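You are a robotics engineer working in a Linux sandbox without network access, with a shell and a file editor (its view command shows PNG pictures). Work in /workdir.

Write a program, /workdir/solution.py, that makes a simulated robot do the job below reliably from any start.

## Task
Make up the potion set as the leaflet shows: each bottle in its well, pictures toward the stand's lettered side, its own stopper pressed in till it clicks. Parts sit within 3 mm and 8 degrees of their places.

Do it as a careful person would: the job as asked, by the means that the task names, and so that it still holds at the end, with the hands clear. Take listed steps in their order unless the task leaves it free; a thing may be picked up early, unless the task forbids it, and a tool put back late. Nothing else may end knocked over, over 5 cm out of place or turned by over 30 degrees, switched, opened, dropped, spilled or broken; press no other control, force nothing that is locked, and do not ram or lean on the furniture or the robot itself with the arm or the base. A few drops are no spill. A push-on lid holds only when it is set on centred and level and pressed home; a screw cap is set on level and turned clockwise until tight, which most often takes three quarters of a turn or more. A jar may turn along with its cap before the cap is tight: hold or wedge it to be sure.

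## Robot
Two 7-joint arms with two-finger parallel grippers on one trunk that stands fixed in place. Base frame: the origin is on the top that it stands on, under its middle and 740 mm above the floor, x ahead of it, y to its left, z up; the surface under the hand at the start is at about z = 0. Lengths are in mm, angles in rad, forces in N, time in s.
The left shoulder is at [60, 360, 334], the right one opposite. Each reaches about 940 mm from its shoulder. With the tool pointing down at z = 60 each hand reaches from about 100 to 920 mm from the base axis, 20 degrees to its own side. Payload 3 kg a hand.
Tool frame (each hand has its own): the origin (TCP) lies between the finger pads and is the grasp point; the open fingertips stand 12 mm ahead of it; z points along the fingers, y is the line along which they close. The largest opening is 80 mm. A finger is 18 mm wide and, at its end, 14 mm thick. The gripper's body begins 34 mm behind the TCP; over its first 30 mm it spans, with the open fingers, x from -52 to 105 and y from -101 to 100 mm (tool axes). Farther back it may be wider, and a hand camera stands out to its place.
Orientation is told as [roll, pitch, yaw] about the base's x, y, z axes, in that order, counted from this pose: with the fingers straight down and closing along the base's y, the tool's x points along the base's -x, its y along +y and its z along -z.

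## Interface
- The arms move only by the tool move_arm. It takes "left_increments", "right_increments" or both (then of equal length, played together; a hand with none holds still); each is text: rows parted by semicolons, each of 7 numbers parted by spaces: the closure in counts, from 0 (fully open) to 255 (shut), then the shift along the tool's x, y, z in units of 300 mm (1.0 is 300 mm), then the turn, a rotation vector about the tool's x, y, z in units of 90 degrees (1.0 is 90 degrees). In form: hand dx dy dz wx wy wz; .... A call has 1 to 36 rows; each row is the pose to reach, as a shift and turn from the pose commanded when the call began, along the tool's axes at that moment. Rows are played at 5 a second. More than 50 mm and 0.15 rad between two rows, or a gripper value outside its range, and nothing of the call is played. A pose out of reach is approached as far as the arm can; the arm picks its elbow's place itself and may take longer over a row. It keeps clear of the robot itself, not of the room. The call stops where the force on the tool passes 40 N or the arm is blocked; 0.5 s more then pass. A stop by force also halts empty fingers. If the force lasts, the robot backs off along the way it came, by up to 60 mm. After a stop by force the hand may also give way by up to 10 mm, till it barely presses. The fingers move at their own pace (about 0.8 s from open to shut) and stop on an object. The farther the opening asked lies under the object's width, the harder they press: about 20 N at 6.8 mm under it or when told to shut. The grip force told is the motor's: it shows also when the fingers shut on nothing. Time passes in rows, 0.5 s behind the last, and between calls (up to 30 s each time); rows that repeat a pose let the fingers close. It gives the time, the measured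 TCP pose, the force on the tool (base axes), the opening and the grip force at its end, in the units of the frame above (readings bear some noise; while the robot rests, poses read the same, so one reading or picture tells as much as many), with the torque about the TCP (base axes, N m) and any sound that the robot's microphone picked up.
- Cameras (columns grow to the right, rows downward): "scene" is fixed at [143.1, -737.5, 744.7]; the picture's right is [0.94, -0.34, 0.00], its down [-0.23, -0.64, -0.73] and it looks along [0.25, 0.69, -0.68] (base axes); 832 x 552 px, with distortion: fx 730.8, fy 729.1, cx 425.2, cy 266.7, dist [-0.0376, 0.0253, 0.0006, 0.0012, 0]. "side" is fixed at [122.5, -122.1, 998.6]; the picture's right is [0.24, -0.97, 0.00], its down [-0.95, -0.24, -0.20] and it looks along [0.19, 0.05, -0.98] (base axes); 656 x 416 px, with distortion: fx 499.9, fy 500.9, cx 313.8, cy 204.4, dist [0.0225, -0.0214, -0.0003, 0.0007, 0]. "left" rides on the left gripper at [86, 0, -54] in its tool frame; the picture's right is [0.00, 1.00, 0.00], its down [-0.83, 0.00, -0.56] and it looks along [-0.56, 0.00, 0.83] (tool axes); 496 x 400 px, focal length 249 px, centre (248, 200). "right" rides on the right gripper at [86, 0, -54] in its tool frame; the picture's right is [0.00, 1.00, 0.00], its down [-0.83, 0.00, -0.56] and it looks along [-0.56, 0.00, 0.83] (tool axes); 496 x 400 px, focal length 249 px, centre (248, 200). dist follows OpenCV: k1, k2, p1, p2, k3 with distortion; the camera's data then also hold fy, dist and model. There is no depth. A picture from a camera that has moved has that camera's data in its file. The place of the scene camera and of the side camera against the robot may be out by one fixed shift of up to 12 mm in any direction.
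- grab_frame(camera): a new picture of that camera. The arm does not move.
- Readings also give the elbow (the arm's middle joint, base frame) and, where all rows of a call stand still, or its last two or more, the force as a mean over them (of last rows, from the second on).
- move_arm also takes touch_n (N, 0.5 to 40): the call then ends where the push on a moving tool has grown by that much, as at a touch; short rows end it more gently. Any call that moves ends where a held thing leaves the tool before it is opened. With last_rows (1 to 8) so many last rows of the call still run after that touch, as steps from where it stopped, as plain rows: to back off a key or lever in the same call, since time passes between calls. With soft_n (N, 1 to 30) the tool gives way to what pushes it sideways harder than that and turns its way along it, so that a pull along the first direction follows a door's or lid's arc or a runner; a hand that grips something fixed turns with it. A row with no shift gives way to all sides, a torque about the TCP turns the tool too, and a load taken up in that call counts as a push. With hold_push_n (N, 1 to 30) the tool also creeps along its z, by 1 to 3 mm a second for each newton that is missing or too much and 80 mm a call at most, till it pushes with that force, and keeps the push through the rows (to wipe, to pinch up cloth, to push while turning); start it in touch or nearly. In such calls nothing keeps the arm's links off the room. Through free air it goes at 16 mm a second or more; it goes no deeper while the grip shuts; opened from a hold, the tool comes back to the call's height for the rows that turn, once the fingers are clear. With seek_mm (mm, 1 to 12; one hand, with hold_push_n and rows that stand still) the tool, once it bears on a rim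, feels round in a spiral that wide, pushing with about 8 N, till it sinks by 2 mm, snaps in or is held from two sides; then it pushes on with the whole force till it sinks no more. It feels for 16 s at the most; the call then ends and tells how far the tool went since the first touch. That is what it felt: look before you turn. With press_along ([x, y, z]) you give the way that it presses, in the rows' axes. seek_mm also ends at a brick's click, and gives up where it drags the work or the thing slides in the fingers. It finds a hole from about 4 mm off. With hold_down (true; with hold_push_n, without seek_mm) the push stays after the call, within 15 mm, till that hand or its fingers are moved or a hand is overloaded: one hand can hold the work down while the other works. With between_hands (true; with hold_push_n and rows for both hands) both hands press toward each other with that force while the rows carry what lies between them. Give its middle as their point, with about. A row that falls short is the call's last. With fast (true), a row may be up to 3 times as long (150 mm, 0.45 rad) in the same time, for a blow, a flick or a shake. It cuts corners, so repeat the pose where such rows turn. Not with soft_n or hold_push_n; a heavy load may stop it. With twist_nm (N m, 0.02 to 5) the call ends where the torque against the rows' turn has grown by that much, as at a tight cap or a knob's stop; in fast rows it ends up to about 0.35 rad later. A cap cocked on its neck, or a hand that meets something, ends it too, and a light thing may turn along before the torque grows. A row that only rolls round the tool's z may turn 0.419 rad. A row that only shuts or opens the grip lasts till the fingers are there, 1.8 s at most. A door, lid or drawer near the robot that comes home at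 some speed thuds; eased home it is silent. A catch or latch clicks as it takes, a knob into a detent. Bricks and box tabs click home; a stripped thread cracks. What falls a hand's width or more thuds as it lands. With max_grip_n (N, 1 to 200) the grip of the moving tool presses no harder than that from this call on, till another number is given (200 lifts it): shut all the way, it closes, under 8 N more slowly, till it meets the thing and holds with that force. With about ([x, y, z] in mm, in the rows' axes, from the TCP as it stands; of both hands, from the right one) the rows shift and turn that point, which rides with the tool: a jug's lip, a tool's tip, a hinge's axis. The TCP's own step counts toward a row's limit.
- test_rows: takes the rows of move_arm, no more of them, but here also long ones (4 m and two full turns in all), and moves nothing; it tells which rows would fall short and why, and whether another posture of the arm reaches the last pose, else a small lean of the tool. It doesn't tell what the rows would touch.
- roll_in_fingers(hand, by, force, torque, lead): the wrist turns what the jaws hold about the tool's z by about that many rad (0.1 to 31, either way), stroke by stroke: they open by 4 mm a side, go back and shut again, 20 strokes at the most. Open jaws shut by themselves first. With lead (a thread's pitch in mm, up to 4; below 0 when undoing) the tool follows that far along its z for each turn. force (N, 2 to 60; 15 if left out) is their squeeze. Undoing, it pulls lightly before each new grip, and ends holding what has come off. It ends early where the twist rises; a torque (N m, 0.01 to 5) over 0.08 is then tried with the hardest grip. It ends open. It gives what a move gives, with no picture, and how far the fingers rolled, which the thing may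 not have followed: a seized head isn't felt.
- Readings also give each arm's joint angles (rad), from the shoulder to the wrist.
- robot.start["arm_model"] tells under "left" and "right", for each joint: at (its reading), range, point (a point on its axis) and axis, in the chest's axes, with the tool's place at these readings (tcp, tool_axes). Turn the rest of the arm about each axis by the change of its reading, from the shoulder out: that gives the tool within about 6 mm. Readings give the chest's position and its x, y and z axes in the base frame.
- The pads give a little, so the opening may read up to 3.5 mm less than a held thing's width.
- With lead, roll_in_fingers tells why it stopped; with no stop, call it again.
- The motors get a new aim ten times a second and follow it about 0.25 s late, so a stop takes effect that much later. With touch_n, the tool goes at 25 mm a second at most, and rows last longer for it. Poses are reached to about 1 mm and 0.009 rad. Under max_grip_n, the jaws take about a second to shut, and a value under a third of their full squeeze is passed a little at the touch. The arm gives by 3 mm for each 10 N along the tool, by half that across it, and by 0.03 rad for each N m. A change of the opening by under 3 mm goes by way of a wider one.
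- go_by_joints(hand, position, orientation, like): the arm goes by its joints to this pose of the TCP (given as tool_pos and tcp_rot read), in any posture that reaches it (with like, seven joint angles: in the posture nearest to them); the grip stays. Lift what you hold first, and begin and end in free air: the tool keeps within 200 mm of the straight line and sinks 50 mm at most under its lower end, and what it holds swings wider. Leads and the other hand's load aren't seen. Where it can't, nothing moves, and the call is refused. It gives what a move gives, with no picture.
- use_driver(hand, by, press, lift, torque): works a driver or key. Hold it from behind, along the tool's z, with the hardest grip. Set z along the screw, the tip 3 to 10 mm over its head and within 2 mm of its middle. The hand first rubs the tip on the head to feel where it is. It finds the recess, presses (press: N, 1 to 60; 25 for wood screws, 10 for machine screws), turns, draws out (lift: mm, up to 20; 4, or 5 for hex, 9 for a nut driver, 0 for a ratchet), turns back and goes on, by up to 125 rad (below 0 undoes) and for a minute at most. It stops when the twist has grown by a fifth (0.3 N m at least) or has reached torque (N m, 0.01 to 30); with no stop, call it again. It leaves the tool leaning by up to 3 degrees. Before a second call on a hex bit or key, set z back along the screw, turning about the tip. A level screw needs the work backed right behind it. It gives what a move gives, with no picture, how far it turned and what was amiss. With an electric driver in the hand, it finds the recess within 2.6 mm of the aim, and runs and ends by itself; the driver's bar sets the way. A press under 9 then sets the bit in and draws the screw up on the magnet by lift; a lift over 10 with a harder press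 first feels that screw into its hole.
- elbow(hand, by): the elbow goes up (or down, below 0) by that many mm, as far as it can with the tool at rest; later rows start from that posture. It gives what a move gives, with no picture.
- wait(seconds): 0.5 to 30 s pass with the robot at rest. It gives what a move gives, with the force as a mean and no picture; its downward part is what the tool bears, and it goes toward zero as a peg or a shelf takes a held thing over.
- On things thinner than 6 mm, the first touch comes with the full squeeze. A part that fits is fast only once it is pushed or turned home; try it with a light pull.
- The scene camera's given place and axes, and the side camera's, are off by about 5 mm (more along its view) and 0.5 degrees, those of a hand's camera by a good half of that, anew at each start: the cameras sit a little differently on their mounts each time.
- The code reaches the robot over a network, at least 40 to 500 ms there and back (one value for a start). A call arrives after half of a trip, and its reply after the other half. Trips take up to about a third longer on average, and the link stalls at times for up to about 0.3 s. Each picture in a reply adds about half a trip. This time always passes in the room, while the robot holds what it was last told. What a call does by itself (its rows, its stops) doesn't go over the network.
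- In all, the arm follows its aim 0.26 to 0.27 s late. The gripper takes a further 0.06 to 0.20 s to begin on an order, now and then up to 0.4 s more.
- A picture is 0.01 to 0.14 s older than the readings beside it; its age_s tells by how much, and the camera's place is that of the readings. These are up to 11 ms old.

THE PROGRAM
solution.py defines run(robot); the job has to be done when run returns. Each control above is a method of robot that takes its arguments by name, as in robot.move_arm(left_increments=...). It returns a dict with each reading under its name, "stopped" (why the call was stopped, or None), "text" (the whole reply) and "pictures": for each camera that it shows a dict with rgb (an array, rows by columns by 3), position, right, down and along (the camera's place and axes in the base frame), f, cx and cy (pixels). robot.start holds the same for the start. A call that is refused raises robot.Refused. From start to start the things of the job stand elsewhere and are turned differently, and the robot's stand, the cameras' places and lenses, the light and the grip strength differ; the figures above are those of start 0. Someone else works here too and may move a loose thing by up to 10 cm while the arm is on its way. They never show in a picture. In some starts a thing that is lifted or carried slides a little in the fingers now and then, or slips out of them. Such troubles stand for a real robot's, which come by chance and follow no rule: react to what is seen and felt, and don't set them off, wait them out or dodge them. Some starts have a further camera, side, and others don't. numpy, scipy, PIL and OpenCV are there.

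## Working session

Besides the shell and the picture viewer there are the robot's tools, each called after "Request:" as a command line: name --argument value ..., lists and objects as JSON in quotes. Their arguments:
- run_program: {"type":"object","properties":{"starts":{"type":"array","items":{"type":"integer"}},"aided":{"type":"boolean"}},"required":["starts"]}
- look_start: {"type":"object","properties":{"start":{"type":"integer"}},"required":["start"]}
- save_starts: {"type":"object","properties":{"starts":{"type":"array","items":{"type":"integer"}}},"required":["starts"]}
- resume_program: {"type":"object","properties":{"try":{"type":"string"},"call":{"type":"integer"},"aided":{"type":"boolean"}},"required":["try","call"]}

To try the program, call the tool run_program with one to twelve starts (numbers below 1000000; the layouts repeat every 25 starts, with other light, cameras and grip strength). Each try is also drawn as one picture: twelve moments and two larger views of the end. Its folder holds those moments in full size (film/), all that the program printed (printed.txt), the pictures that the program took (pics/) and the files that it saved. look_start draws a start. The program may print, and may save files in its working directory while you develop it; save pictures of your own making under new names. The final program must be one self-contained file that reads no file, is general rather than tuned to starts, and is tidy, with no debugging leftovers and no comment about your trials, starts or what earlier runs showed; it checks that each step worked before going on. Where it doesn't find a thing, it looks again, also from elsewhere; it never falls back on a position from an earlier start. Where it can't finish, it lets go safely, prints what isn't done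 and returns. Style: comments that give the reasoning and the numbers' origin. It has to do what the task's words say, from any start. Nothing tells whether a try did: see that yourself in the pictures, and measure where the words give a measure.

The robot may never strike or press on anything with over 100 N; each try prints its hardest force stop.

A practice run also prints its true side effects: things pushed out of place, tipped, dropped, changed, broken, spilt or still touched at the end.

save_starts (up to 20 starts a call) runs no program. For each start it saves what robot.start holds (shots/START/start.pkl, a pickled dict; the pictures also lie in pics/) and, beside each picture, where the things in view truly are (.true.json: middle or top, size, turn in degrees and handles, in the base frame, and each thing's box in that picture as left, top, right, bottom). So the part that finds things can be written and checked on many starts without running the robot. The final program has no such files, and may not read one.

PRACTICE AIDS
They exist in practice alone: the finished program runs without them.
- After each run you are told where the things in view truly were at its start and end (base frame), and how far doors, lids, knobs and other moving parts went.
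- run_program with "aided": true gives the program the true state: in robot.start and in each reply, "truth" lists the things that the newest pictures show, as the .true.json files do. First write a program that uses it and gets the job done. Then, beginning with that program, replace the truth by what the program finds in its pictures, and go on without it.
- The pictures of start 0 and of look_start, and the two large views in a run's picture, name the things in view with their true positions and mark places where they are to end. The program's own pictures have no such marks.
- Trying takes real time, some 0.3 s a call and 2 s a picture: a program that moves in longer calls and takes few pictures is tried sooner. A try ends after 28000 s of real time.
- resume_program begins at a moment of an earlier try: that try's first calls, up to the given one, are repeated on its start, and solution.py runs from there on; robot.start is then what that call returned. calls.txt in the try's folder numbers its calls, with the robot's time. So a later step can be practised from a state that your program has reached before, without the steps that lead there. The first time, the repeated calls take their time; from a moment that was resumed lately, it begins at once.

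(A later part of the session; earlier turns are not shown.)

```bash
cd /workdir; cat src/c_parts.py
```

```text
# ----------------------------------------------------------------- the parts

def layered(view, kind, pose):
    """The part's pieces from front to back, each with the corners of its outline."""
    eye = apply(inverse(pose), view.pose[:3, 3])[2]
    for piece in sorted(kind.pieces, key=lambda p: max(p.profile[0][0] - eye, eye - p.profile[-1][0])):
        pixels = view.project(apply(pose, piece.corners))
        hull = cv2.convexHull(pixels.astype(np.float32), returnPoints=False)[:, 0]
        yield piece, piece.corners[hull], pixels[hull]


def outline(view, kind, pose):
    """Points of the part on the edges that this view shows, their outward direction and their colour."""
    shapes = []
    for piece, corners, pixels in layered(view, kind, pose):
        sides = np.roll(pixels, -1, 0) - pixels
        shapes.append((piece, corners, pixels, length(sides), unit(np.c_[sides[:, 1], -sides[:, 0]])))
    points, normals, colours = [], [], []
    for i, (piece, corners, pixels, sides, outward) in enumerate(shapes):
        ends = np.r_[0, np.cumsum(sides)]
        marks = np.arange(1, ends[-1], max(2, ends[-1] / 150))
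        side = np.searchsorted(ends, marks) - 1
        share = ((marks - ends[side]) / sides[side])[:, None]
        on_edge = corners[side] * (1 - share) + np.roll(corners, -1, 0)[side] * share
        places = view.project(apply(pose, on_edge))
        keep = np.ones(len(marks), bool)
        for j, (other, _, others, _, out) in enumerate(shapes):
            if j < i or (j > i and other.colour == piece.colour):
                keep &= ((places[:, None] - others) * out).sum(2).max(1) > 1.5
        points.append(on_edge[keep])
        normals.append(outward[side[keep]])
        colours += [piece.colour] * keep.sum()
    return np.vstack(points), np.vstack(normals), np.array(colours)


def find_edges(view, mask, kind, pose, reach):
    """Look for the part's edges within reach (mm) of its outline.

    An edge is a step in the picture where the piece's own colour ends.  Gives
    points of the part, the edges' places and directions, and a weight from 0 to 1.
    """
    points, normals, colours = outline(view, kind, pose)
    pixels = view.project(apply(pose, points))
    span = max(2.0, reach * view.focal / max(view.depth(apply(pose, points)).mean(), 30))
    shown = np.all([sample(mask, pixels + k * normals) > 0.9 for k in (-2, 0, 2)], 0)
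    points, normals, colours, pixels = points[shown], normals[shown], colours[shown], pixels[shown]
    steps = np.arange(-np.ceil(span) - 3, np.ceil(span) + 3.1, 0.5)
    places = pixels[:, None] + steps[:, None] * normals[:, None]
    rgb = sample(view.layer('rgb'), places)
    own = np.zeros(places.shape[:2])
    for colour in set(colours):
        own[colours == colour] = sample(view.layer(colour), places[colours == colour])
    inside = np.max([own[:, k:k - 12] for k in (0, 2, 4)], 0)
    outside = (own[:, 10:-2] + own[:, 12:]) / 2
    step = length(rgb[:, 8:-4] - rgb[:, 4:-8]) / (length(rgb[:, 6:-6]) + 0.3) ** 0.5
    prior = np.exp(-0.3 * (steps[6:-6] / span) ** 2) * sample(mask, places[:, 6:-6])
    # White has no hue to tell it from the table, so there the step itself counts for more.
    agreement = np.clip(inside - 0.7 * outside, 0, 1) + np.where(colours == 'white', 0.5, 0.1)[:, None]
    at, _ = peak(step * agreement * prior)
    rows, near = np.arange(len(at)), np.round(at).astype(int)
    weight = ramp(step[rows, near], 0.02, 0.12) * np.clip(agreement[rows, near], 0, 1)
    # The colour only chooses the step.  Its place is where the light, which is
    # about the square of a pixel's value, changes fastest: blur leaves that in place.
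    change = length(rgb[:, 8:-4] ** 2 - rgb[:, 4:-8] ** 2)
    at, _ = peak(change * (np.abs(np.arange(step.shape[1]) - near[:, None]) <= 3))
    return points, pixels + (steps[6] + at / 2)[:, None] * normals, normals, weight


def fit_part(views, kind, prior, slack, about=None, reaches=(5, 2.5, 1, 1), hiders=(), held=False):
    """Fit a part's pose to its edges; gives the pose and the share of its outline that agrees.

    slack tells how far the pose may stray from the prior along and round the
    axes of `about` (the part's own, if none).  A held part is given in the tool frame.
    """
    about = prior if about is None else about
    slack = np.array(slack, float)
    masks = [view.free(in_front(view, hiders, (view.tool @ prior if held else prior)[:3, 3])) for view in views]
    x, support = np.zeros(6), 0.0

    def posed(x, view=None):
        pose = about @ nudge(x * slack) @ inverse(about) @ prior
        return view.tool @ pose if held and view else pose

    for reach in reaches:
        edges = [(view, *find_edges(view, mask, kind, posed(x, view), reach)) for view, mask in zip(views, masks)
                 if view.shows(apply(posed(x, view), kind.corners), 12)]
        weight = np.concatenate([np.zeros(0)] + [edge[4] for edge in edges])
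        if weight.sum() < 6:
            return posed(x), 0.0

        def misses(x, edges=edges):
            return np.concatenate([((view.project(apply(posed(x, view), points)) - found) * normals).sum(1)
                                   for view, points, found, normals, _ in edges])

        gaps = misses(x)
        slopes = np.array([(misses(x + 0.01 * e) - gaps) / 0.01 for e in np.eye(6)]).T
        change = np.zeros(6)
        for tolerance in np.geomspace(max(reach, 1), max(reach / 4, 0.5), 6):
            # Neighbouring edge points err alike, so each counts as if it were good to 1.5 pixels only.
            w = weight / (1 + ((gaps + slopes @ change) / tolerance) ** 2) ** 1.5 / 1.5 ** 2
            change = -np.linalg.solve(slopes.T * w @ slopes + np.eye(6), slopes.T * w @ gaps + x)
        x = x + change
        support = np.mean(np.minimum(2 * weight, 1) * (np.abs(gaps + slopes @ change) < 1))
    return posed(x), support


def in_front(view, bodies, point):
    """Those convex bodies that lie nearer to the camera than the point."""
    eye = view.pose[:3, 3]
    return [body for body in bodies if length(body.mean(0)[:2] - eye[:2]) < length(point[:2] - eye[:2]) + 5]


def bodies_of(kind, pose):
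    return [apply(pose, piece.corners) for piece in kind.pieces]


def likeness(views, masks, kind, pose):
    """How well the part, put there, explains the colours: they should fill its outline and end at it."""
    tally = {piece.colour: np.zeros(2) for piece in kind.pieces}
    spill = weight = 0.0
    for view, mask in zip(views, masks):
        corners = apply(pose, kind.corners)
        if view.depth(corners).min() < 30:
            continue
        pixels = view.project(corners)
        low = np.maximum(pixels.min(0).astype(int) - 6, 0)
        high = np.minimum(pixels.max(0).astype(int) + 8, mask.shape[::-1])
        if np.any(high - low < 8):
            continue
        window = np.s_[low[1]:high[1], low[0]:high[0]]
        drawn = np.zeros(mask[window].shape, np.uint8)
        pieces = list(layered(view, kind, pose))[::-1]
        for number, (_, _, hull) in enumerate(pieces, 1):
            cv2.fillConvexPoly(drawn, np.round((hull - low) * 8).astype(np.int32), number, shift=3)
        shown = mask[window] > 0
        inside = (drawn > 0) & shown
        border = (cv2.dilate(drawn, np.ones((11, 11), np.uint8)) > 0) & (drawn == 0) & shown
        if inside.sum() > 20 and border.any():
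            share = inside.sum() / np.count_nonzero(drawn)
            for number, (piece, _, _) in enumerate(pieces, 1):
                fits = view.layer(piece.colour.replace('white', 'whitish'))[window][(drawn == number) & shown]
                tally[piece.colour] += share / inside.sum() * np.array([fits.sum(), fits.size])
            spill += share * sum(view.layer(colour)[window][border].mean() for colour in kind.signs)
            weight += share
    if weight == 0:
        return 0.0
    # Each colour has to be there: a small piece such as the iris counts for more than its area.
    filled, area = np.array([row for row in tally.values() if row[1] > 0]).T
    filled = np.exp(np.average(np.log(filled / area + 0.05), weights=area ** 0.5)) - 0.05
    return (filled * weight - 1.3 * spill) / (weight + 0.2)


def resting(kind, tilt, yaw, roll, place):
    """The pose of the part at rest on the table, with its coloured middle over this place."""
    pose = spin('z', yaw) @ spin('y', tilt) @ spin('z', roll)
    middle = apply(pose, [0, 0, kind.mark])
    return shift(place[0] - middle[0], place[1] - middle[1], -apply(pose, kind.corners)[:, 2].min()) @ pose


def refit(views, kind, pose, hiders=(), reaches=(5, 2.5, 1, 1)):
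    """Fit a part that rests somewhere.

    It can slide and turn, in a well only by its play.  A fallen one may also
    be propped up or rolled over, but one picture can't tell that.
    """
    if tilt_of(pose) < 1e-3:
        play = 1 if kind in SUNK.values() else 8
        slack = (play, play, 1e-3, 1e-6, 1e-6, 0.035 * play if kind.turns else 1e-6)
        return fit_part(views, kind, pose, slack, None, reaches, hiders)
    middle = apply(pose, [0, 0, kind.mark])
    if len(views) > 1:
        ahead, slack = pose[:3, 2], (6, 6, 1, 0.1 if kind.flats else 1e-6, 0.04, 0.2)
    else:
        # From less than 30 degrees above, an error of 1 mm in the part's height would pass for 2 mm of distance.
        ahead = unit(middle - views[0].pose[:3, 3])
        slack = (6, 6, 1e-3, 1e-6, 1e-6, 0.2) if ahead[2] < -0.5 else (1e-3, 6, 1, 1e-6, 1e-6, 0.2)
    return fit_part(views, kind, pose, slack, shift(*middle) @ spin('z', heading(ahead)), reaches, hiders)


def climb(views, masks, kind, pose, freedoms):
    """Shift and turn a rough guess, in ever smaller steps, for as long as its likeness grows.

    freedoms are among along, across, up, roll, pitch and yaw (0 to 5).
    """
    best = likeness(views, masks, kind, pose)
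    for step in kind.height * np.array([0.2, 0.1, 0.05]):
        for _ in range(3):
            before = best
            for freedom in freedoms:
                about = frame(origin=apply(pose, [0, 0, kind.mark])) @ spin('z', heading(pose[:, 2]))
                six = np.eye(6)[freedom] * (step if freedom < 3 else 2 * step / kind.height)
                tries = [about @ nudge(sign * six) @ inverse(about) @ pose for sign in (-1, 1)]
                best, pose = max([(best, pose)] + [(likeness(views, masks, kind, p), p) for p in tries], key=score_of)
            if best == before:
                break
    return pose


def postures(kind):
    """How the part can rest, the likeliest first: standing, lying or, if it is a stopper, on its head.

    Each comes with a colour that tells it, the heights of that colour, and poses that have the colour over the origin.
    """
    white = kind.colour == 'white'  # the eyeball is told by its iris or, where that is turned away, by its cork
    # A bottle that lies with its picture on top shows its colour at the two ends only.
    offsets = (-24, -12, 4, 16) if kind.is_bottle else (14, 22) if white else (0,)
    standing = [resting(kind, 0, yaw, 0, (0, 0)) for yaw in rad([0, 45, 90, 135] if kind.flats else [0])]
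    lying = [spin('z', yaw) @ resting(kind, tilt, 0, -kind.flats[0] if kind.flats else 0, (offset, 0))
             for tilt, yaw, offset in product(kind.rests, YAWS, offsets)]
    if kind.is_bottle:
        return [(kind.colour, [10, 30, 50, 65], standing), (kind.colour, [12], lying)]
    upended = ('cork', [kind.height - 9], [resting(kind, TURN / 2, 0, 0, (0, 0))])
    if white:
        return [('green', [38], standing), ('cork', [10], lying), upended]
    return [(kind.colour, [kind.mark], standing), (kind.colour, [12], lying), upended]


def search_part(views, kind, known=(), near=None, within=None, last=None):
    """Look for one part that rests on the table.  Gives its pose and likeness, or None and 0.

    known are the convex bodies of parts already found, whose pixels are spoken for; within
    tells for an array of places whether the part can be there; last is where it was seen before.
    """
    masks = [view.free(known) for view in views]
    xs, ys = np.arange(-60, 640, 4.0), np.arange(-500, 440, 4.0)
    if near is not None:
        xs, ys = xs[np.abs(xs - near[0]) < 130], ys[np.abs(ys - near[1]) < 130]
    places, fits = lattice(xs, ys), []
    if last is not None and apply(last, kind.corners)[:, 2].min() < 2:
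        fits.append(refit(views, kind, last, known, (9, 6, 3, 2)))
    for colour, heights, centred in postures(kind):
        fallen = tilt_of(centred[0]) > 0.5
        votes = [vote(views, colour, np.c_[places, np.full(len(places), z)], masks) for z in heights]
        plan = np.mean([share * seen / (seen + 0.3) for share, seen in votes], 0)
        plan = (plan if within is None else plan * within(places)).reshape(len(xs), len(ys))
        plan = ndimage.gaussian_filter(plan, 1.0) - ndimage.gaussian_filter(plan, 7.0)
        tops, guesses = np.flatnonzero((plan == ndimage.maximum_filter(plan, 7)) & (plan > 0.08)), []
        for place in places[tops[np.argsort(-plan.flat[tops])[:5]]]:
            poses = shift(*place, 0) @ np.array(centred)
            scored = sorted(((likeness(views, masks, kind, pose), pose) for pose in poses), key=score_of, reverse=True)
            guesses += scored[:4 if fallen else 2]
        for _, pose in sorted(guesses, key=score_of, reverse=True)[:6 if fallen else 4]:
            # The middle of a lying part's colour is ill defined, so that guess is too rough for its edges.
            pose = climb(views, masks, kind, pose, (0, 1, 5)) if fallen else pose
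            fits.append(refit(views, kind, pose, known, (9, 6, 3, 2)))
        pose, score = best_of(views, masks, kind, fits)
        if score > 0.55 and len(views) > 4:  # so many pictures agree this well with the true pose only
            break
    return pose, score


def best_of(views, masks, kind, fits):
    """Of some fitted poses, each with its support, the one that the colours bear out best, and its score."""
    scored = [(pose, likeness(views, masks, kind, pose) * (0.6 + 0.4 * support)) for pose, support in fits]
    return max(scored + [(None, 0.0)], key=lambda pair: pair[1])


def search_propped(views, kind, known, near):
    """Look for a part at any height and slant: it may have dropped onto the stand, into a well or against the rack.

    This takes close pictures from several sides.  Gives its pose and likeness, or None and 0.
    """
    masks = [view.free(known) for view in views]
    ranges = [near[0] + np.arange(-110, 111, 5), near[1] + np.arange(-110, 111, 5), np.arange(0, 111, 5)]
    points, guesses = lattice(*ranges), []
    slants = [np.eye(4)] + [spin('z', yaw) @ spin('y', tilt) @ spin('z', -kind.flats[0] if kind.flats else 0)
                            for tilt in rad([30, 60, 90, 120, 150]) for yaw in YAWS]
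    head = ('green', 38) if kind.colour == 'white' else (kind.colour, kind.mark)
    for colour, height in [head] + [('cork', 13)] * (not kind.is_bottle):
        share, seen = vote(views, colour, points, masks)
        space = (share * seen / (seen + 1)).reshape([len(values) for values in ranges])
        space = ndimage.gaussian_filter(space, 1.3) - ndimage.gaussian_filter(space, 5.0)
        tops = np.flatnonzero((space == ndimage.maximum_filter(space, 5)) & (space > 0.08))
        for point in points[tops[np.argsort(-space.flat[tops])[:3]]]:
            poses = [shift(*point) @ slant @ shift(0, 0, -height) for slant in slants]
            scored = sorted(((likeness(views, masks, kind, pose), pose) for pose in poses), key=score_of, reverse=True)
            guesses += scored[:3]
    fits = []
    for _, start in sorted(guesses, key=score_of, reverse=True)[:4]:
        start = climb(views, masks, kind, start, (0, 1, 2, 4, 5))
        for roll in rad([0, 45, 90, 135] if kind.flats else [0]):
            pose = start @ spin('z', roll)
            pose, support = fit_part(views, kind, pose, (10, 10, 10, 0.3, 0.3, 0.3 if kind.turns else 1e-6),
                                     pose @ shift(0, 0, kind.mark), (10, 7, 4, 2, 1), known)
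            if tilt_of(pose) < 0.1:  # then it stands on something level
                foot = apply(pose, [0, 0, kind.mark]) - kind.mark * UP
                pose = shift(*foot) @ spin('z', heading(pose[:, 0]))
            # Nothing sinks into the table, a bottle does not come to rest on its neck, and one picture has no depth.
            possible = apply(pose, kind.corners)[:, 2].min() > -2 and not (kind.is_bottle and tilt_of(pose) > rad(130))
            if possible and vote(views, kind.colour, apply(pose, [[0, 0, kind.mark]]), masks)[1][0] > 1:
                fits.append((pose, support))
    return best_of(views, masks, kind, fits)


def search_well(views, kind, known, well):
    """Look for a bottle in its own well, which hides its foot: seated, or jammed at a slant.

    Gives its pose and likeness.
    """
    shape = SUNK[kind]
    fits = [refit(views, shape, well, known)]
    for yaw in YAWS[::3]:
        start = well @ shift(0, 0, WELL_DEPTH) @ spin('z', yaw) @ spin('y', 0.3) @ spin('z', -yaw) @ shift(0, 0, -8)
        pose, support = fit_part(views, shape, start, (3, 3, 3, 0.15, 0.15, 1e-6), hiders=known)
        if tilt_of(pose) > 0.15:
            fits.append((pose, support - 0.3))  # with more freedom a fit always gets a little better
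    return best_of(views, [view.free(known) for view in views], shape, fits)


def label_evidence(views, kind, pose, hiders=()):
    """For each turn of the bottle about its axis that leaves its shape as it is: is the picture on -y then?

    Gives the turns, the evidence (above 0 for, below 0 against) and how well that side was seen.
    The label is cream, 17 mm wide (20 on the oval) and reaches from 21.5 to 44 mm.
    """
    turns = np.array(kind.flats) + TURN / 4 if kind.flats else np.arange(0, TURN, rad(1))
    front = kind.pieces[0].section[kind.pieces[0].section[:, 1] < 1e-6]
    front = front[np.argsort(front[:, 0])]
    edge = 10 if kind.colour == 'red' else 8.5
    label = lattice(np.linspace(2, 2 * edge - 2, 7) - edge, np.linspace(24, 41.5, 6))
    around = lattice(np.linspace(-6, 6, 5), [12, 17, 47])
    if not kind.flats:  # the round one can be turned anyhow, so the label's sides are needed too
        label = np.vstack([label] + 2 * [lattice([-edge + 0.6, edge - 0.6], np.linspace(24, 41.5, 6))])
        around = np.vstack([around] + [lattice([-edge - k, edge + k], np.linspace(24, 41.5, 6)) for k in (0.6, 1.5, 3)])
    x, z = np.vstack([label, around]).T
    patch = np.c_[x, np.interp(x, *front.T), z]
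    poses = np.array([pose @ spin('z', turn) for turn in turns])
    points = apply_each(poses, patch)
    evidence, seen = np.zeros(len(turns)), np.zeros(len(turns))
    for view in views:
        middle = points[:, :len(label)].mean(1)
        depth = view.depth(middle)
        if depth.min() < 30:
            continue
        pixels = view.project(points)
        shown = sample(view.free(in_front(view, hiders, pose[:3, 3])), pixels) > 0.9
        facing = -(unit(view.pose[:3, 3] - middle) * poses[:, :3, 1]).sum(1)
        # Gloss thins the bottle's colour out but keeps its hue, which the label has not.
        own = sample(view.layer('tint ' + kind.colour), pixels)
        if kind.colour == 'orange':
            # Cream is only 10 degrees yellower than orange, so there the hue is compared with the bottle's own.
            hue = hue_step(HUES['orange'][0], sample(view.layer('hue'), pixels))
            bare = (shown & (facing > 0.25)[:, None] & (own > 0.5))[:, len(label):]
            own = own * ramp(hue - (np.median(hue[:, len(label):][bare]) if bare.any() else 0), 7, 3)
        on, off = ((own * shown)[:, part].sum(1) / np.maximum(shown[:, part].sum(1), 1)
                   for part in (np.s_[:len(label)], np.s_[len(label):]))
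        weight = ramp(facing, 0.25, 0.6) * ramp(shown.mean(1), 0.5, 0.9) * ramp(depth, 600, 200) * ramp(off, 0.2, 0.6)
        evidence += weight * (1 - 2 * np.minimum(on / np.maximum(off, 0.05), 1))
        seen += weight
    return turns, evidence, seen
```

```bash
cd /workdir; cat src/g_table.py
```

```text
# ------------------------------------------------- what is known of the table

STAND_SKIN = lattice(np.linspace(-114, 114, 30), np.linspace(-30, 30, 9), [STAND_TOP - 1])


def least_likeness(kind):
    """The likeness that tells a part from its look-alikes; the white eyeball stands out least from the table."""
    return 0.26 if kind.colour == 'white' else 0.36


def middle_of(kind, pose):
    return apply(pose, [0, 0, kind.height / 2])


class Table:
    """Where everything was last seen."""

    def __init__(self):
        self.stand = None
        self.at = {}         # each part's pose
        self.sure = set()    # the loose parts whose pose is beyond doubt
        self.shown = {}      # the pictures of each part since it last moved
        self.seated = set()  # the parts that are in their places
        self.mistaken = {kind: [] for kind in KINDS}  # where close pictures have not shown a part
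        self.leaflets, self.clutter = [], np.zeros((0, 3))

    def home(self, kind):
        """The part's place in the finished set."""
        if kind.is_bottle:
            return self.stand @ WELLS[BOTTLES.index(kind)]
        return self.at[PARTNER[kind]] @ SEAT

    def loose(self):
        return [kind for kind in KINDS if kind in self.at and kind not in self.seated]

    def ahead(self, kind):
        """The table as it will be when this part's turn comes."""
        later = copy(self)
        later.at, later.seated = dict(self.at), set(self.seated)
        for earlier in KINDS[:KINDS.index(kind)]:
            if earlier not in later.seated:
                later.at[earlier] = later.home(earlier)
                later.seated.add(earlier)
        return later

    def move_stand(self, stand):
        """Take a new measure of the stand; what is seated goes along."""
        for kind in self.seated:
            self.at[kind] = stand @ inverse(self.stand) @ self.at[kind]
        self.stand = stand

    def shape(self, kind):
        pose = self.at[kind]
        in_well = kind.is_bottle and length(pose[:3, 3] - self.home(kind)[:3, 3]) < 6
        return SUNK[kind] if in_well or kind in self.seated else kind

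    def bodies(self, *without):
        return [body for kind, pose in self.at.items() if kind not in without
                for body in bodies_of(self.shape(kind), pose)]

    def things(self, *without):
        rows = [balls(leaflet_points(self.leaflets), 8), balls(self.clutter, 2)]
        rows += [balls(apply(pose, kind.skin), 1) for kind, pose in self.at.items() if kind not in without]
        return np.vstack(rows + ([] if self.stand is None else [balls(apply(self.stand, STAND_SKIN), 1)]))

    def follow_stand(self, views, hiders=()):
        """Measure the stand again by its gold lines.  Gives whether it is still there, or None if that doesn't show."""
        stand, agree, visible = fit_stand(views, self.stand, hiders=self.bodies() + list(hiders))
        if agree > max(8, 0.45 * visible):
            self.move_stand(stand)
            return True
        return False if visible > 18 and agree < 0.25 * visible and not self.shows_set(views) else None

    def shows_set(self, views):
        """Bottles in their wells hide the gold lines, but vouch for the stand themselves."""
        for kind in self.seated.intersection(BOTTLES):
            masks = [view.free(in_front(view, self.bodies(kind), self.at[kind][:3, 3])) for view in views]
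            if likeness(views, masks, SUNK[kind], self.at[kind]) > 0.5 * least_likeness(kind):
                return True
        return False

    def take_stand(self, views):
        """Find the stand, first where it was.  Gives whether it was found."""
        if self.stand is not None and self.follow_stand(views):
            return True
        stand = find_stand(views)
        if stand is not None:
            self.move_stand(stand)
        return stand is not None or self.shows_set(views)

    def take_parts(self, views):
        """Find every loose part anew, the most telling first: bottles before stoppers, and the white one last."""
        for top, under in PARTNER.items():
            if under in self.seated and top not in self.seated:
                pose, score = search_well(views, under, self.bodies(under), self.at[under])
                if score < 0.5 * least_likeness(under) or tilt_of(pose) > 0.1:
                    self.seated.remove(under)
        before, self.at = self.at, {kind: self.at[kind] for kind in self.seated}
        for kind in sorted(KINDS, key=least_likeness, reverse=True):
            if kind not in self.seated:
                self.search(kind, views, before.get(kind))
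                if kind in self.at and tilt_of(self.at[kind]) > 0.1:
                    self.sure.discard(kind)  # how a fallen part lies shows only from close by

    def search(self, kind, views, last, near=None):
        """Take the best match for a part, if there is any; a poor one still tells where to look."""
        def within(places):
            untried = [length(places - place[:2]) > 30 for place in self.mistaken[kind][-3:] if near is None]
            return np.all([before_leaflets(self.leaflets, places)] + untried, 0)

        pose, score = search_part(views, kind, self.bodies(kind), near, within, last)
        if near is not None:
            # With more freedom a fit always gets a little better, so it has to be clearly better.
            propped, propped_score = search_propped(views, kind, self.bodies(kind), near)
            if propped_score > 1.15 * score:
                pose, score = propped, propped_score
        if kind.is_bottle:
            sunk_pose, sunk_score = search_well(views, kind, self.bodies(kind), self.home(kind))
            if sunk_score > 0.9 * score:
                pose, score = sunk_pose, sunk_score
        self.at.pop(kind, None)
        self.sure.discard(kind)
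        if score > 0.4 * least_likeness(kind):
            self.at[kind], self.shown[kind] = pose, list(views)
        if score > least_likeness(kind):
            self.sure.add(kind)
        if kind in self.sure or (kind not in self.at and near is None):  # with no other place left, all count again
            self.mistaken[kind].clear()

    def matches(self, kind, view, pose, support):
        """A good half of the outline is proof enough; in the hand's shadow the colours may be too dark to tell."""
        mask = view.free(in_front(view, self.bodies(kind), pose[:3, 3]))
        return support > 0.55 or (support > 0.2 and likeness([view], [mask], self.shape(kind), pose)
                                  > 0.5 * least_likeness(kind))

    def follow(self, kind, view):
        """Measure a part again from close by.  Gives whether it is still where it was."""
        pose, support = refit([view], self.shape(kind), self.at[kind], self.bodies(kind))
        if not self.matches(kind, view, pose, support):
            return False
        self.at[kind] = pose
        self.shown[kind].append(view)
        return True

    def sits(self, kind, view):
        """Whether the picture shows a seated bottle upright and at its full depth."""
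        about = frame(origin=self.at[kind][:3, 3])
        pose, support = fit_part([view], SUNK[kind], self.at[kind], (0.8, 0.8, 3, 0.01, 0.01, 1e-6), about,
                                 (4, 2, 1), self.bodies(kind))
        return self.matches(kind, view, pose, support) and pose[2, 3] - self.at[kind][2, 3] < 5

    def label(self, kind):
        """The turn that brings a bottle's picture to -y (None while in doubt), and each turn with its odds."""
        turns, evidence, seen = label_evidence(self.shown[kind], kind, self.at[kind], self.bodies(kind))
        best = evidence.argmax()
        sure = evidence[best] > 0.4 * seen[best] and seen[best] > (0.4 if kind.flats else 0.9)
        # A picture that is on none of the other sides is on this one.
        sure |= bool(kind.flats) and np.sort(evidence)[-2] < -0.4 and evidence[best] > -0.05
        return turns[best] if sure else None, turns, np.exp(3 * np.clip(evidence, -1, 1))

    def free_spots(self, kind):
        """Three places in the middle of the table, in easy reach of both arms, that are far from everything."""
        places, spots = lattice(np.arange(210, 451, 10), np.arange(-240, 141, 10)), []
        room = cKDTree(self.things(kind)[:, :2]).query(places)[0]
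        worth = np.minimum(room, 100) - 0.03 * length(places - self.at[kind][:2, 3])
        for _ in range(3):
            spots.append(places[worth.argmax()])
            worth[length(places - spots[-1]) < 70] = -np.inf
        return spots
```

```bash
cd /workdir; cat src/h_job.py
```

```text
# ------------------------------------------------------------------- the job

# Camera places (x, y, z) and pitches that together show all the table within reach, each bit at least twice.
SURVEY = {'left': [(300, 270, 380, 0), (300, 70, 380, 0), (260, 30, 340, 0.6), (170, 120, 330, 0.7),
                   (260, 230, 340, 0.6)],
          'right': [(300, -330, 380, 0), (300, -130, 380, 0), (260, -100, 340, 0.6), (170, -140, 330, 0.7),
                    (260, -300, 340, 0.6)]}
TOUCH = 4.0  # well above the force reading's noise of 0.6 N
ATTEMPTS = (16, 6)  # for each part; a bottle that falls in a tight place takes five, and may fall again
ARM_STIFFNESS = 2.6  # N for each mm that the tool is pushed up
FINGERTIPS = [(-9, 0, 12), (9, 0, 12)]  # their two edges, in the tool frame


class Astray(Setback):
    """Only the part at hand has moved, so a look round its last place will do."""


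class Stuck(Setback):
    """The hand can't get at the part as things stand."""


def apart_from(views, point):
    """A cost for each direction from the point that favours sides it has not been seen from, and steep views."""
    taken = [unit(view.pose[:3, 3] - point) for view in views]
    return lambda ways: sum(12 * np.exp(-(length(ways - way) / 0.6) ** 2) for way in taken) + 5 * (1 - ways[:, 2])


class Job:
    def __init__(self, robot):
        self.arms = [Arm(robot, 'left'), Arm(robot, 'right')]
        self.arm = self.arms[1]  # the one at work; the other is parked
        self.table = Table()
        self.lost = True         # whether the table needs a survey
        self.stuck = False       # whether the last step found no way to its part
        self.attempts = {}       # how many steps each part has left
        self.load = None         # the part in the hand
        self.held = None         # its pose in the tool frame
        self.origin = None       # where it was taken from
        self.failures = []       # arms and tool poses that did not work for the part at hand
        self.put_aside = set()   # the parts that were moved to make room
        self.free = set()        # those that the set will not shut in, as of the last survey

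    # ---- getting about

    def other(self, arm):
        return self.arms[arm is self.arms[0]]

    def obstacles(self, arm, things=None):
        things = self.table.things() if things is None else things
        return np.vstack([POST, arm.base(), self.other(arm).parked_body(), things])

    def check(self, stop):
        """A move must have run to its end, with the part still in the hand."""
        kind = self.load
        if kind and self.arm.opening < 10:
            self.load = None
            raise Setback(f'the {kind.name} slipped from the fingers')
        if stop:
            raise Setback(f'the {self.arm.side} arm stopped: {stop}')

    def travel(self, goal, then=()):
        """Go to the goal by a clear way, if the arm can also reach the poses after it.  Gives whether it went."""
        arm = self.arm
        load = None if self.load is None else apply(self.held, self.load.skin)
        beyond = 0  # ways that got there, but not on from there
        for way in routes(arm, arm.pose, goal, max(arm.opening, arm.order), self.obstacles(arm), load):
            rows = thinned(way, 36 - len(then))
            reached = arm.reached(rows + list(then))
            if reached < len(rows) + len(then):
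                beyond += reached >= len(rows) - 2
                if beyond > 1:
                    break
                continue
            # The robot places the elbow row by row, so the very rows are checked too, one call's worth at a time.
            for first in range(0, len(way), 36):
                batch = way[first:first + 36]
                if arm.reached(batch) < len(batch):
                    break
                self.check(arm.play(batch))
            else:
                return arm.is_at(way[-1])
            if first:  # the other ways begin where the arm no longer is
                break
        return False

    def untwist(self):
        """Going by the joints swings the hand about, so it begins at the hub or above the leaflets."""
        arm = self.arm
        if self.travel(arm.hub) or self.travel(raised(arm.pose, max(0, 320 - arm.pose[2, 3]))):
            arm.swing(arm.hub)

    def park(self):
        arm = self.arm
        if not arm.is_at(arm.park):
            self.untwist()
            if arm.is_at(arm.hub):
                arm.swing(arm.park)
        if not (arm.is_at(arm.park) or self.travel(arm.park)):
            raise Setback(f'the {arm.side} arm has no way out')

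    def use(self, arm):
        """Make this arm the one at work, in a posture that leaves its joints room.  The hands are empty."""
        if arm is not self.arm:
            self.park()
            self.arm = arm
            arm.swing(arm.hub)
        elif arm.twisted:
            self.untwist()

    def look_at(self, point, wish, arms=None, distances=(190, 250)):
        """Take a picture of a point; wish gives a cost for each direction from the point to the camera."""
        poses = viewpoints(point, distances)
        eyes = (poses @ HAND_CAMERA)[:, :3, 3] - point
        options = []
        for arm in arms or self.arms:
            turning = np.abs([arm.fold(pose)[3] for pose in poses] - arm.fold(arm.pose)[3])
            costs = (wish(unit(eyes)) + length(eyes) / 100 + 0.7 * turning + 6 * (arm is not self.arm)
                     + 25 * hidden(poses, point) + discomfort(arm, poses, 80, self.obstacles(arm), 12))
            options += [(costs[i], arm, poses[i]) for i in np.argsort(costs)[:24:4] if np.isfinite(costs[i])]
        for _, arm, pose in sorted(options, key=lambda option: option[0]):
            self.use(arm)
            if self.travel(pose):
                return arm.look()
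        raise Setback('there is no place to look from')

    # ---- finding things

    def survey(self):
        """Look over the whole table with both hands, and find everything on it."""
        table, views = self.table, []
        for arm in sorted(self.arms, key=lambda arm: arm is not self.arm):
            self.use(arm)
            arm.order, own = 80.0, []
            for *eye, pitch in SURVEY[arm.side]:
                if self.travel(tool_pose(eye, 0, pitch) @ shift(*-HAND_CAMERA[:3, 3])):
                    own.append(arm.look())
            if not arm.camera.calibrated:
                balance(arm.camera, own)
            views += own
        table.leaflets = table.leaflets or find_leaflets(views)
        if not table.take_stand(views):
            raise Setback('the stand is not to be seen')
        for arm in sorted(self.arms, key=lambda arm: arm is not self.arm):
            if not arm.camera.calibrated:
                views += self.calibrate(arm, [view for view in views if view.camera is arm.camera])
        table.take_parts(views)
        self.free.clear()
        table.clutter = find_clutter(views, table.bodies() + [apply(table.stand, STAND_CORNERS)], table.leaflets)

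    def calibrate(self, arm, views):
        """Find how the arm's camera sits on its mount, from three more pictures of the stand from different sides."""
        centre, more = apply(self.table.stand, [0, 0, STAND_TOP]), []
        for _ in range(3):
            more.append(self.look_at(centre, apart_from(more, centre), [arm], (230,)))
        arm.camera.calibrated = True
        stand, agree, visible = fit_stand(views + more, self.table.stand, (7, 4, 2, 1.5), (), arm.camera)
        if agree < 0.4 * visible:
            arm.camera.mount, arm.camera.calibrated = frame(), False
            raise Setback('the stand is not where it was')
        self.table.move_stand(stand)
        return more

    def find(self, kind):
        """Make sure of a loose part with close pictures from several sides, and follow it if it has moved."""
        table, views = self.table, []
        near = point = middle_of(kind, table.at[kind])
        for _ in range(6):
            # A part that was pushed may be 100 mm away, so the first pictures are from farther off.
            views.append(self.look_at(point, apart_from(views, point), distances=(240 if len(views) < 2 else 180,)))
            if len(views) > 1:
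                table.search(kind, views[-4:], table.at.get(kind), near)
                point = middle_of(kind, table.at[kind]) if kind in table.at else near
                if kind in table.sure and (len(views) > 3 or tilt_of(table.at[kind]) < 0.1):
                    return
        table.at.pop(kind, None)
        table.mistaken[kind].append(near)
        raise Setback(f'the {kind.name} is not to be seen')

    def follow(self, kind, view):
        if not self.table.follow(kind, view):
            raise Astray(f'the {kind.name} is not where it was')

    def find_label(self, kind, looks, expected=False):
        """Look at a bottle from new sides until it is clear where its picture is, and turn its frame to suit.

        With expected, it is looked for first where the frame has it now.  Gives whether it was found.
        """
        table = self.table
        for look in range(looks + 1):
            turn, turns, odds = table.label(kind)
            if turn is not None:
                table.at[kind] = table.at[kind] @ spin('z', turn)
            if turn is not None or look == looks:
                return turn is not None
            odds = odds * (1 + 20 * expected * (np.abs(wrap(turns)) < 0.3))
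            sides = np.array([-(table.at[kind] @ spin('z', turn))[:3, 1] for turn in turns])
            middle = middle_of(kind, table.at[kind])
            apart = apart_from([view for view in table.shown[kind] if view.depth(middle) < 280], middle)

            def wish(ways, sides=sides, odds=odds, apart=apart):
                return -25 * ramp(ways @ sides.T, 0.25, 0.75) @ odds / odds.sum() + 0.3 * apart(ways)

            self.follow(kind, self.look_at(middle, wish))

    # ---- making room, and getting at a part

    def tightness(self, kind, table):
        """How hard it is to get the hand round a part at all, on this table."""
        grasps = grasps_of(kind)
        poses = table.at[kind] @ np.array([grasp.tool for grasp in grasps])
        opening = min(grasp.width for grasp in grasps if grasp.cost < 4) + 2 * FINGER_GAP
        return min(discomfort(arm, poses, opening, self.obstacles(arm, table.things(kind))).min() for arm in self.arms)

    def in_the_way(self, kind, stuck):
        """A part that has to be put aside first, or None.

        That is one which the growing set would shut in or, if this part is stuck, its nearest loose neighbour.
        """
        table = self.table
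        others = [other for other in table.loose() if other is not kind and other not in self.put_aside]

        def distance(other, pose):
            return length((table.at[other] - pose)[:2, 3])

        for other in others:
            if other not in self.free and min(distance(other, table.home(bottle)) for bottle in BOTTLES) < 150:
                if self.tightness(other, table.ahead(other)) > max(2.5, self.tightness(other, table) + 1):
                    return other
                self.free.add(other)
        near = [other for other in others if stuck and distance(other, table.at[kind]) < 130]
        return min(near, key=lambda other: distance(other, table.at[kind]), default=None)

    def approach(self, kind, ready):
        """Bring the open hand over the part, for the best move that can be carried through."""
        planner = Planner(kind, self.table, {arm: self.obstacles(arm, self.table.things(kind)) for arm in self.arms})
        for move in planner.choices(ready, self.arm, self.failures):
            arm, take, give = move.arm, planner.pose @ move.grasp.tool, move.goal @ move.grasp.tool
            carry = planner.carry(move)
            if carry:
                self.use(arm)
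                arm.order = move.opening
                if self.travel(raised(take, HOVER), [take, *thinned(carry, 12), give, raised(give, HOVER + 20)]):
                    return move
            self.failures += [(arm, take), (arm, give)]
        raise Stuck(f'there is no way to take the {kind.name}')

    # ---- taking

    def come_down(self, aim, heights):
        """Come down in stages, with a picture and a correction before each; aim gives the tool's goal from a picture.

        Friction puts the arm up to 1.5 mm aside as it starts to sink, so only a
        correction made on the way down holds.  Gives whether the tool touched anything.
        """
        for height in heights:
            view = self.arm.look()
            stop = self.arm.slide(raised(aim(view), height), 4, view.tool, touch_n=TOUCH)
            self.check(None)
            if stop:
                return True
        return False

    def take(self, kind, move):
        arm, table, grasp = self.arm, self.table, move.grasp

        def aim(view):
            self.follow(kind, view)
            return table.at[kind] @ grasp.tool

        self.failures.append((arm, table.at[kind] @ grasp.tool))  # until it has worked
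        if self.come_down(aim, (HOVER - 8, 15, 0)):
            raise Astray(f'the fingers met something on the way to the {kind.name}')
        view = arm.look()
        off = (inverse(aim(view)) @ view.tool)[:3, 3]
        if length(off) > 7:  # a joint at its end makes the arm fall short without a stop
            raise Astray(f'the fingers did not get round the {kind.name}')
        arm.set_opening(0)
        # The pads give by about 1 mm.  A fallen part may also turn between them, which is no matter on a free spot.
        lenient = not move.final and tilt_of(table.at[kind]) > 0.5
        if arm.opening < 12 if lenient else abs(arm.opening - grasp.width + 1) > 3:
            arm.set_opening(move.opening)
            raise Astray(f'the fingers did not close on the {kind.name} as they should')
        # The pads centre the part and square it up; along them it stays where it was seen.
        self.load, self.held = kind, shift(-off[0], 0, -off[2]) @ inverse(grasp.tool)
        self.origin = replace(move, goal=table.at.pop(kind), final=False)
        table.sure.discard(kind)
        self.check(arm.rise(LIFT + (WELL_DEPTH if self.origin.goal[2, 3] > 2 else 0), 7))
        if self.in_hand(arm.look()) > LIFT / 2:
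            raise Astray(f'the {kind.name} slid in the fingers')

    def held_likeness(self, view, held):
        pose = view.tool @ held
        return likeness([view], [view.free(in_front(view, self.table.bodies(), pose[:3, 3]))], self.load, pose)

    def fit_held(self, view, drop=0, swing=0.0):
        """Fit the held part, starting so much lower.  Gives the fit's merit, its support and the part's pose."""
        kind, hiders, up = self.load, self.table.bodies(), view.tool[2, :3]
        ahead = unit(np.cross([0, 1, 0], up))
        slack, reaches = ((2, 0.5, 4, swing, swing, swing), (9, 6, 3, 1.5, 1)) if swing else (
            (0.6, 0.3, 4, 0.02, 0.035, 0.04), (6, 3, 1.5, 1))
        held, support = fit_part([view], kind, shift(*-drop * up) @ self.held, slack,
                                 frame(np.c_[ahead, np.cross(up, ahead), up]), reaches, hiders, held=True)
        # Seen from above, an outline that is too low still finds edges, but leaves some of the colour outside.
        return support + self.held_likeness(view, held) - 0.08 * (drop > 0), support, held

    def in_hand(self, view):
        """Measure the held part again.  Gives how far it has moved in the fingers.

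        A part slides down under its weight, a little or all the way to its top, and seldom swings.  One picture
        tells distance poorly, so the measure is taken only if the foot has moved across the line of sight, or turned.
        """
        before = self.held[:3, 3]
        _, support, held = max((self.fit_held(view, drop) for drop in (0, 7, 14, 21, 28)), key=score_of)
        across = length(np.cross(held[:3, 3] - before, unit(before - HAND_CAMERA[:3, 3])))
        moved = across > 1.3 or abs(turn_between(self.held, held)[2]) > rad(2.5)
        # Gloss on its sides makes a part look narrower, as if it hung lower; but then the colours fit no better.
        if moved and support > 0.35 and self.held_likeness(view, held) > self.held_likeness(view, self.held) + 0.035:
            self.held = held
        return length(self.held[:3, 3] - before)

    def has_swung(self, view):
        """Whether the held part is clearly askew, as a round head can get.  It would jam in its neck or well."""
        merit, _, held = self.fit_held(view, swing=0.3)
        # With more freedom a fit always gets a little better, so it has to be better by a good third.
        return merit > 1.3 * self.fit_held(view)[0] + 0.1 and held[:3, 2] @ self.held[:3, 2] < np.cos(rad(8))

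    # ---- placing

    def measure_home(self, kind, view):
        """Measure the stand again, or the bottle that a stopper is for."""
        table = self.table
        carried = bodies_of(kind, view.tool @ self.held)
        if kind.is_bottle:
            if table.follow_stand([view], carried) is False:
                raise Setback('the stand is not where it was')
        else:
            under = PARTNER[kind]
            # A bottle has 0.8 mm of play in its well, and each press shifts the light stand a little.
            pose, support = fit_part([view], SUNK[under], table.at[under], (1, 1, 1e-3, 1e-6, 1e-6, 1e-6), None,
                                     (4, 2, 1, 1), table.bodies(under) + carried)
            if support < 0.33:
                raise Setback(f'the {under.name} is not where it was')
            table.at[under] = pose
        return table.home(kind)

    def press(self):
        """Press a stopper that is in its neck until it clicks.  From 20 N on it would slide between the pads."""
        arm = self.arm
        for _ in range(8):
            if arm.clicked or arm.push > 15:
                break
            arm.rise(-2, 1)
        if arm.push > 3:
            arm.rise(arm.push / ARM_STIFFNESS, 2)
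        return arm.clicked

    def press_home(self, opening):
        """Press; fingertips that may have come down on the bottle's lip take hold again 4 mm higher."""
        arm = self.arm
        if not self.press() and apply(inverse(self.held), FINGERTIPS)[:, 2].min() < PLUG_LENGTH + 3:
            part = arm.pose @ self.held
            arm.set_opening(opening)
            arm.rise(4, 2)
            arm.set_opening(0)
            self.held = inverse(arm.pose) @ part
            self.check(None)
            self.press()
        return arm.clicked

    def insert(self, kind, move):
        """Lower the held part into its well or neck.  Gives its pose there."""
        arm, table = self.arm, self.table
        turn, goal = inverse(table.home(kind)) @ move.goal, move.goal
        depth = depth_of(kind)

        def aim(view):
            nonlocal goal
            self.in_hand(view)
            if self.has_swung(view):
                raise Astray(f'the {kind.name} has swung in the fingers')
            goal = self.measure_home(kind, view) @ turn
            return goal @ inverse(self.held)

        def short():
            return (arm.pose @ self.held)[2, 3] - goal[2, 3]

        def sink():
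            """Gives whether the part went home."""
            arm.rise(-short() - 5, 1.5, touch_n=TOUCH)
            self.check(None)
            if short() < -3.5 and not arm.clicked:
                raise Setback(f'the {kind.name} met nothing where it should sit')
            inside = short() < 0.55 * depth
            return inside if kind.is_bottle else arm.clicked or (inside and self.press_home(move.opening))

        arm.clicked = False
        for _ in range(3):
            self.come_down(aim, depth + np.array([9, 5, 2.5]))
            if sink():
                return goal
            # It bears on the rim, so the robot feels round for the hole.
            arm.play([arm.pose] * 2, hold_push_n=10, seek_mm=3, press_along=(-arm.pose[2, :3]).tolist())
            if sink():
                return goal
            self.check(arm.rise(depth + 12 - short(), 5))
        self.failures.append((arm, goal @ move.grasp.tool))
        raise Setback(f'the {kind.name} does not go in')

    def lower(self, by):
        """Go down until the held part touches.  The fingertips stay off the table, where they would jam on opening."""
        self.arm.rise(-min(by, apply(self.arm.pose, FINGERTIPS)[:, 2].min() - 2.5), 1.5, touch_n=TOUCH)

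    def set_down(self, move):
        """Lower the held part onto the table."""
        def aim(view):
            self.in_hand(view)
            return move.goal @ inverse(self.held)

        self.come_down(aim, [6])
        self.lower((self.arm.pose @ self.held)[2, 3] - move.goal[2, 3] + 5)
        self.check(None)
        return move.goal

    def place(self, kind, move):
        arm, table = self.arm, self.table
        if not self.travel(raised(move.goal @ inverse(self.held), move.entry(kind))):
            raise Setback(f'there is no way to carry the {kind.name}')
        table.at[kind] = self.insert(kind, move) if move.final else self.set_down(move)
        table.shown[kind] = []
        if move.final:
            table.seated.add(kind)
        arm.set_opening(move.opening)
        self.load = None
        self.check(arm.rise(HOVER, 10))
        if move.final and kind.is_bottle:
            self.inspect(kind)

    def inspect(self, kind):
        """Check that a bottle is down in its well with its picture to the front; if not, it counts as loose again."""
        table, view = self.table, self.arm.look()
        table.follow_stand([view])
        if not table.sits(kind, view):
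            table.seated.discard(kind)
            raise Setback(f'the {kind.name} is not down in its well, or the stand has moved')
        table.follow(kind, view)
        # The stand's front may face an arm's base; the picture's place is then known from before the move only.
        with suppress(Astray):
            self.find_label(kind, 1, expected=True)
        # 8 degrees are allowed, and the picture's direction is measured to about 2.
        # Only the round bottle can be a little off: the other wells hold theirs straight.
        if length(turn_between(table.at[kind], table.stand)) > rad(25 if kind.flats else 5.5):
            table.seated.discard(kind)

    # ---- the whole job

    def bring(self, kind, aside=False):
        """One move of a part: to its place if it is ready for that, else to a free spot."""
        table = self.table
        if kind not in table.sure:
            self.find(kind)
        # Where a fallen bottle's picture is shows best once it stands in the open.
        ready = not aside and (not kind.is_bottle or (tilt_of(table.at[kind]) < 0.1 and self.find_label(kind, 5)))
        move = self.approach(kind, ready)
        self.take(kind, move)
        self.place(kind, move)
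        # A move that leaves the part much where it was is not worth repeating, and what failed there will fail again.
        if move.final or length((move.goal - self.origin.goal)[:3, 3]) > 40:
            self.failures.clear()
        if kind not in table.seated:
            self.find(kind)

    def back_off(self):
        """After a setback: put back what the hand holds, and rise clear of everything."""
        with suppress(Setback):
            if self.load:
                self.place(self.load, self.origin)
        arm = self.arm
        with suppress(Setback):
            if self.load:
                self.lower(np.inf)
                arm.set_opening(self.origin.opening)
                self.load = None
            arm.rise(max(0, 130 - arm.pose[2, 3]), 15)

    def attempt(self, kind):
        """One step toward a part's place: a survey, a move of what is in its way, or a move of its own."""
        table, other = self.table, None
        stuck, self.stuck = self.stuck, False
        try:
            if self.lost or kind not in table.at:
                self.survey()
            self.lost = False
            if kind is not self.next_part():  # the survey has shown that an earlier step is undone
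                return
            if kind not in table.at:
                raise Setback(f'the {kind.name} is not to be seen')
            other = self.in_the_way(kind, stuck)
            if other:
                self.put_aside.add(other)
            self.bring(other or kind, aside=bool(other))
        except (Setback, ValueError) as setback:  # the latter comes of a fit to pictures that show nothing
            print(f'Setback: {setback}.')
            table.sure.discard(other or kind)
            self.lost, self.stuck = not isinstance(setback, Astray), isinstance(setback, Stuck)
            self.back_off()

    def next_part(self):
        """The first part in the leaflet's order that is not in place, and has not been given up."""
        seated = self.table.seated
        return next((kind for kind in KINDS if kind not in seated and self.attempts[kind] > 0
                     and (kind.is_bottle or PARTNER[kind] in seated)), None)

    def work(self):
        """Seat all parts.  One that was given up gets a second turn at the end, when the table is emptier."""
        for attempts in ATTEMPTS:
            self.attempts = dict.fromkeys(KINDS, attempts)
            while kind := self.next_part():
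                self.attempt(kind)
                self.attempts[kind] -= 2 if self.stuck else 1

    def begin(self):
        """Both hands start over the table: they rise above everything on it, and one makes room for the other."""
        with suppress(Setback):
            for arm in self.arms:
                arm.rise(max(0, 370 - arm.pose[2, 3]), 35)
            self.travel(self.arm.park)
            self.use(self.other(self.arm))

    def finish(self):
        with suppress(Setback):
            self.park()
        undone = [kind.name for kind in KINDS if kind not in self.table.seated]
        print('Not in place: ' + ', '.join(undone) + '.' if undone else 'The potion set is made up.')


def run(robot):
    job = Job(robot)
    job.begin()
    job.work()
    job.finish()
```

```bash
cd /workdir; cat pv.py; cat st.py; cat build.sh; cat tr.sh; ls runs | tail -60; df -h /workdir | tail -1; nproc
```

```text
"""views from a run's pics folder (unaided runs)"""
exec(open('/workdir/st.py').read())
import json,os
def pics(run):
    d=glob.glob(f'/workdir/runs/{run}*')[0]
    names=sorted((int(os.path.basename(f).split('_')[0]),f) for f in glob.glob(d+'/pics/*.png') if not os.path.basename(f).startswith('000'))
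    calls=[l.split() for l in open(d+'/calls.txt') if 'grab_frame' in l]
    return [(int(c[0]),float(c[1]),f) for c,(n,f) in zip(calls,names)]
CAMS={'left':Camera(),'right':Camera()}
def pview(f,opening=80):
    p=json.load(open(f[:-3]+'json')); p['rgb']=cv2.imread(f)[:,:,::-1].copy()
    return View(CAMS['left' if 'left' in f else 'right'],p,opening)
def calibrated(ps):
    vs=[pview(f) for c,t,f in ps[:16]]
    for cam in CAMS.values(): balance(cam,[v for v in vs[:10] if v.camera is cam])
    table=Table(); table.leaflets=find_leaflets(vs[:10]); table.take_stand(vs[:10])
    for more in (vs[10:13],vs[13:16]):
        cam=more[0].camera; cam.calibrated=True
        stand,a,b=fit_stand([v for v in vs[:10] if v.camera is cam]+more,table.stand,(7,4,2,1.5),(),cam); table.move_stand(stand); print('cal',a,b)
    return table
"""state(run, call) -> table (saved state at or before that call), view(n)"""
exec(open('/workdir/replay.py').read())
class Run:
    def __init__(s,name):
        s.dir=glob.glob(f'/workdir/runs/{name}*')[0]; s.start,s.log=pickle.load(open(s.dir+'/log.pkl','rb')); s.states=pickle.load(open(s.dir+'/states.pkl','rb'))
        st=s.states[max(s.states)]; s.cams={h:Camera(nudge(c[0]) if c[0].ndim==1 else c[0],*c[1:]) for h,c in st['cams'].items()}
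    def view(s,n):
        h=s.log[n-1][1]['camera']; p=s.log[n-1][2]['pictures'][h]
        w=([l[2][h+'_gripper_width'] for l in s.log[:n] if l[0]=='move_arm' and not isinstance(l[2],str)] or [80])[-1]
        v=View(s.cams[h],dict(p,rgb=cv2.imdecode(p['rgb'],1)),w); v.call=n; return v
    def frames(s,a=1,b=None): return [n for n in range(a,min(b or 9999,len(s.log))+1) if s.log[n-1][0]=='grab_frame']
    def truth(s,n,kind,exact=False):
        for l in s.log[(n-1 if exact else 0):n][::-1]:
            for t in (l[2].get('truth') or [] if not isinstance(l[2],str) else []):
                if (kind_of(t['name']) is kind) if kind!='stand' else 'stand' in t['name']: return t
    def job(s,n):
        c=max(k for k in s.states if k<=n); st=s.states[c]
        class R: pass
        r=R(); r.start=dict(s.start); r.Refused=KeyError
        job=Job(r); tb=job.table; K={k.name:k for k in KINDS}
        for a in job.arms:
            a.camera=s.cams[a.side]; a.reading=[l[2] for l in s.log[:c] if l[0] in('move_arm','go_by_joints') and not isinstance(l[2],str)][-1]
        tb.stand,tb.leaflets,tb.clutter=st['stand'],st['leaflets'],st['clutter']
        tb.at={K[k]:p for k,p in st['at'].items()}; tb.sure={K[k] for k in st['sure']}; tb.seated={K[k] for k in st['seated']}
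        job.arm=[a for a in job.arms if a.side==st['arm']][0]; job.call=c
        return job
def crop(v,point,half_mm=35,size=200,layer=None):
    c=v.project(np.array([point]))[0]; half=half_mm*v.focal/v.depth(np.array(point)); k=size/2/half
    M=np.array([[k,0,size/2-k*c[0]],[0,k,size/2-k*c[1]]])
    src=v.raw[:,:,::-1].copy() if layer is None else np.uint8(np.dstack([v.layer(layer)*255]*3))
    im=cv2.warpAffine(src,M,(size,size),flags=cv2.INTER_CUBIC); cv2.putText(im,str(v.call),(2,12),0,.45,(0,255,255),1); return im
def sheet(ims,cols,name='v/a.png'):
    ims=list(ims); ims+=[ims[0]*0]*(-len(ims)%cols); cv2.imwrite('/workdir/'+name,np.vstack([np.hstack(ims[i:i+cols]) for i in range(0,len(ims),cols)]))
#!/bin/bash
cd /workdir; cat src/[a-z]_*.py > solution.py; [ "$1" = final ] || cat wrap.py >> solution.py; python3 -c "import ast;ast.parse(open('solution.py').read())" && wc -l solution.py
#!/bin/bash
# tr.sh RUN FROM TO [grep pattern]: compact trace
f=$(ls -d /workdir/runs/$1*)/trace.txt
awk -v a=${2:-0} -v b=${3:-99999} '{n=substr($1,2)+0; if ($1 ~ /^\[[0-9]+\]$/) c=n; if (c>=a && c<=b) print}' $f | grep -v '] look \|] slide ' | sed -e 's/the force on the tool changed by as much as was asked.*got/TOUCH/; s/ elb [0-9]* j3 [-0-9.]*//; s/  */ /g; s/{.touch_n.: 4.0}/T/' | grep -E "${4:-.}" | cut -c1-${W:-200}
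034_start4017
034_start4018
034_start4019
034_start4020
034_start4021
034_start4022
034_start4023
035_start3010
036_start5001
036_start5003
036_start5005
036_start5007
036_start5009
036_start5011
036_start5013
036_start5015
036_start5017
036_start5019
036_start5021
036_start5024
037_start6000
037_start6002
037_start6004
037_start6006
037_start6008
037_start6010
037_start6012
037_start6014
037_start6016
037_start6018
037_start6020
037_start6022
038_start7001
038_start7003
038_start7005
038_start7007
038_start7009
038_start7011
038_start7013
038_start7015
038_start7017
038_start7019
038_start7021
038_start7023
040_start7013
041_start6008
041_start7007
041_start7021
042_start8000
042_start8002
042_start8004
042_start8007
042_start8008
042_start8010
042_start8012
042_start8013
042_start8016
042_start8018
042_start8021
042_start8024
/dev/vda        252G  5.6G   76G   7% /
2
```

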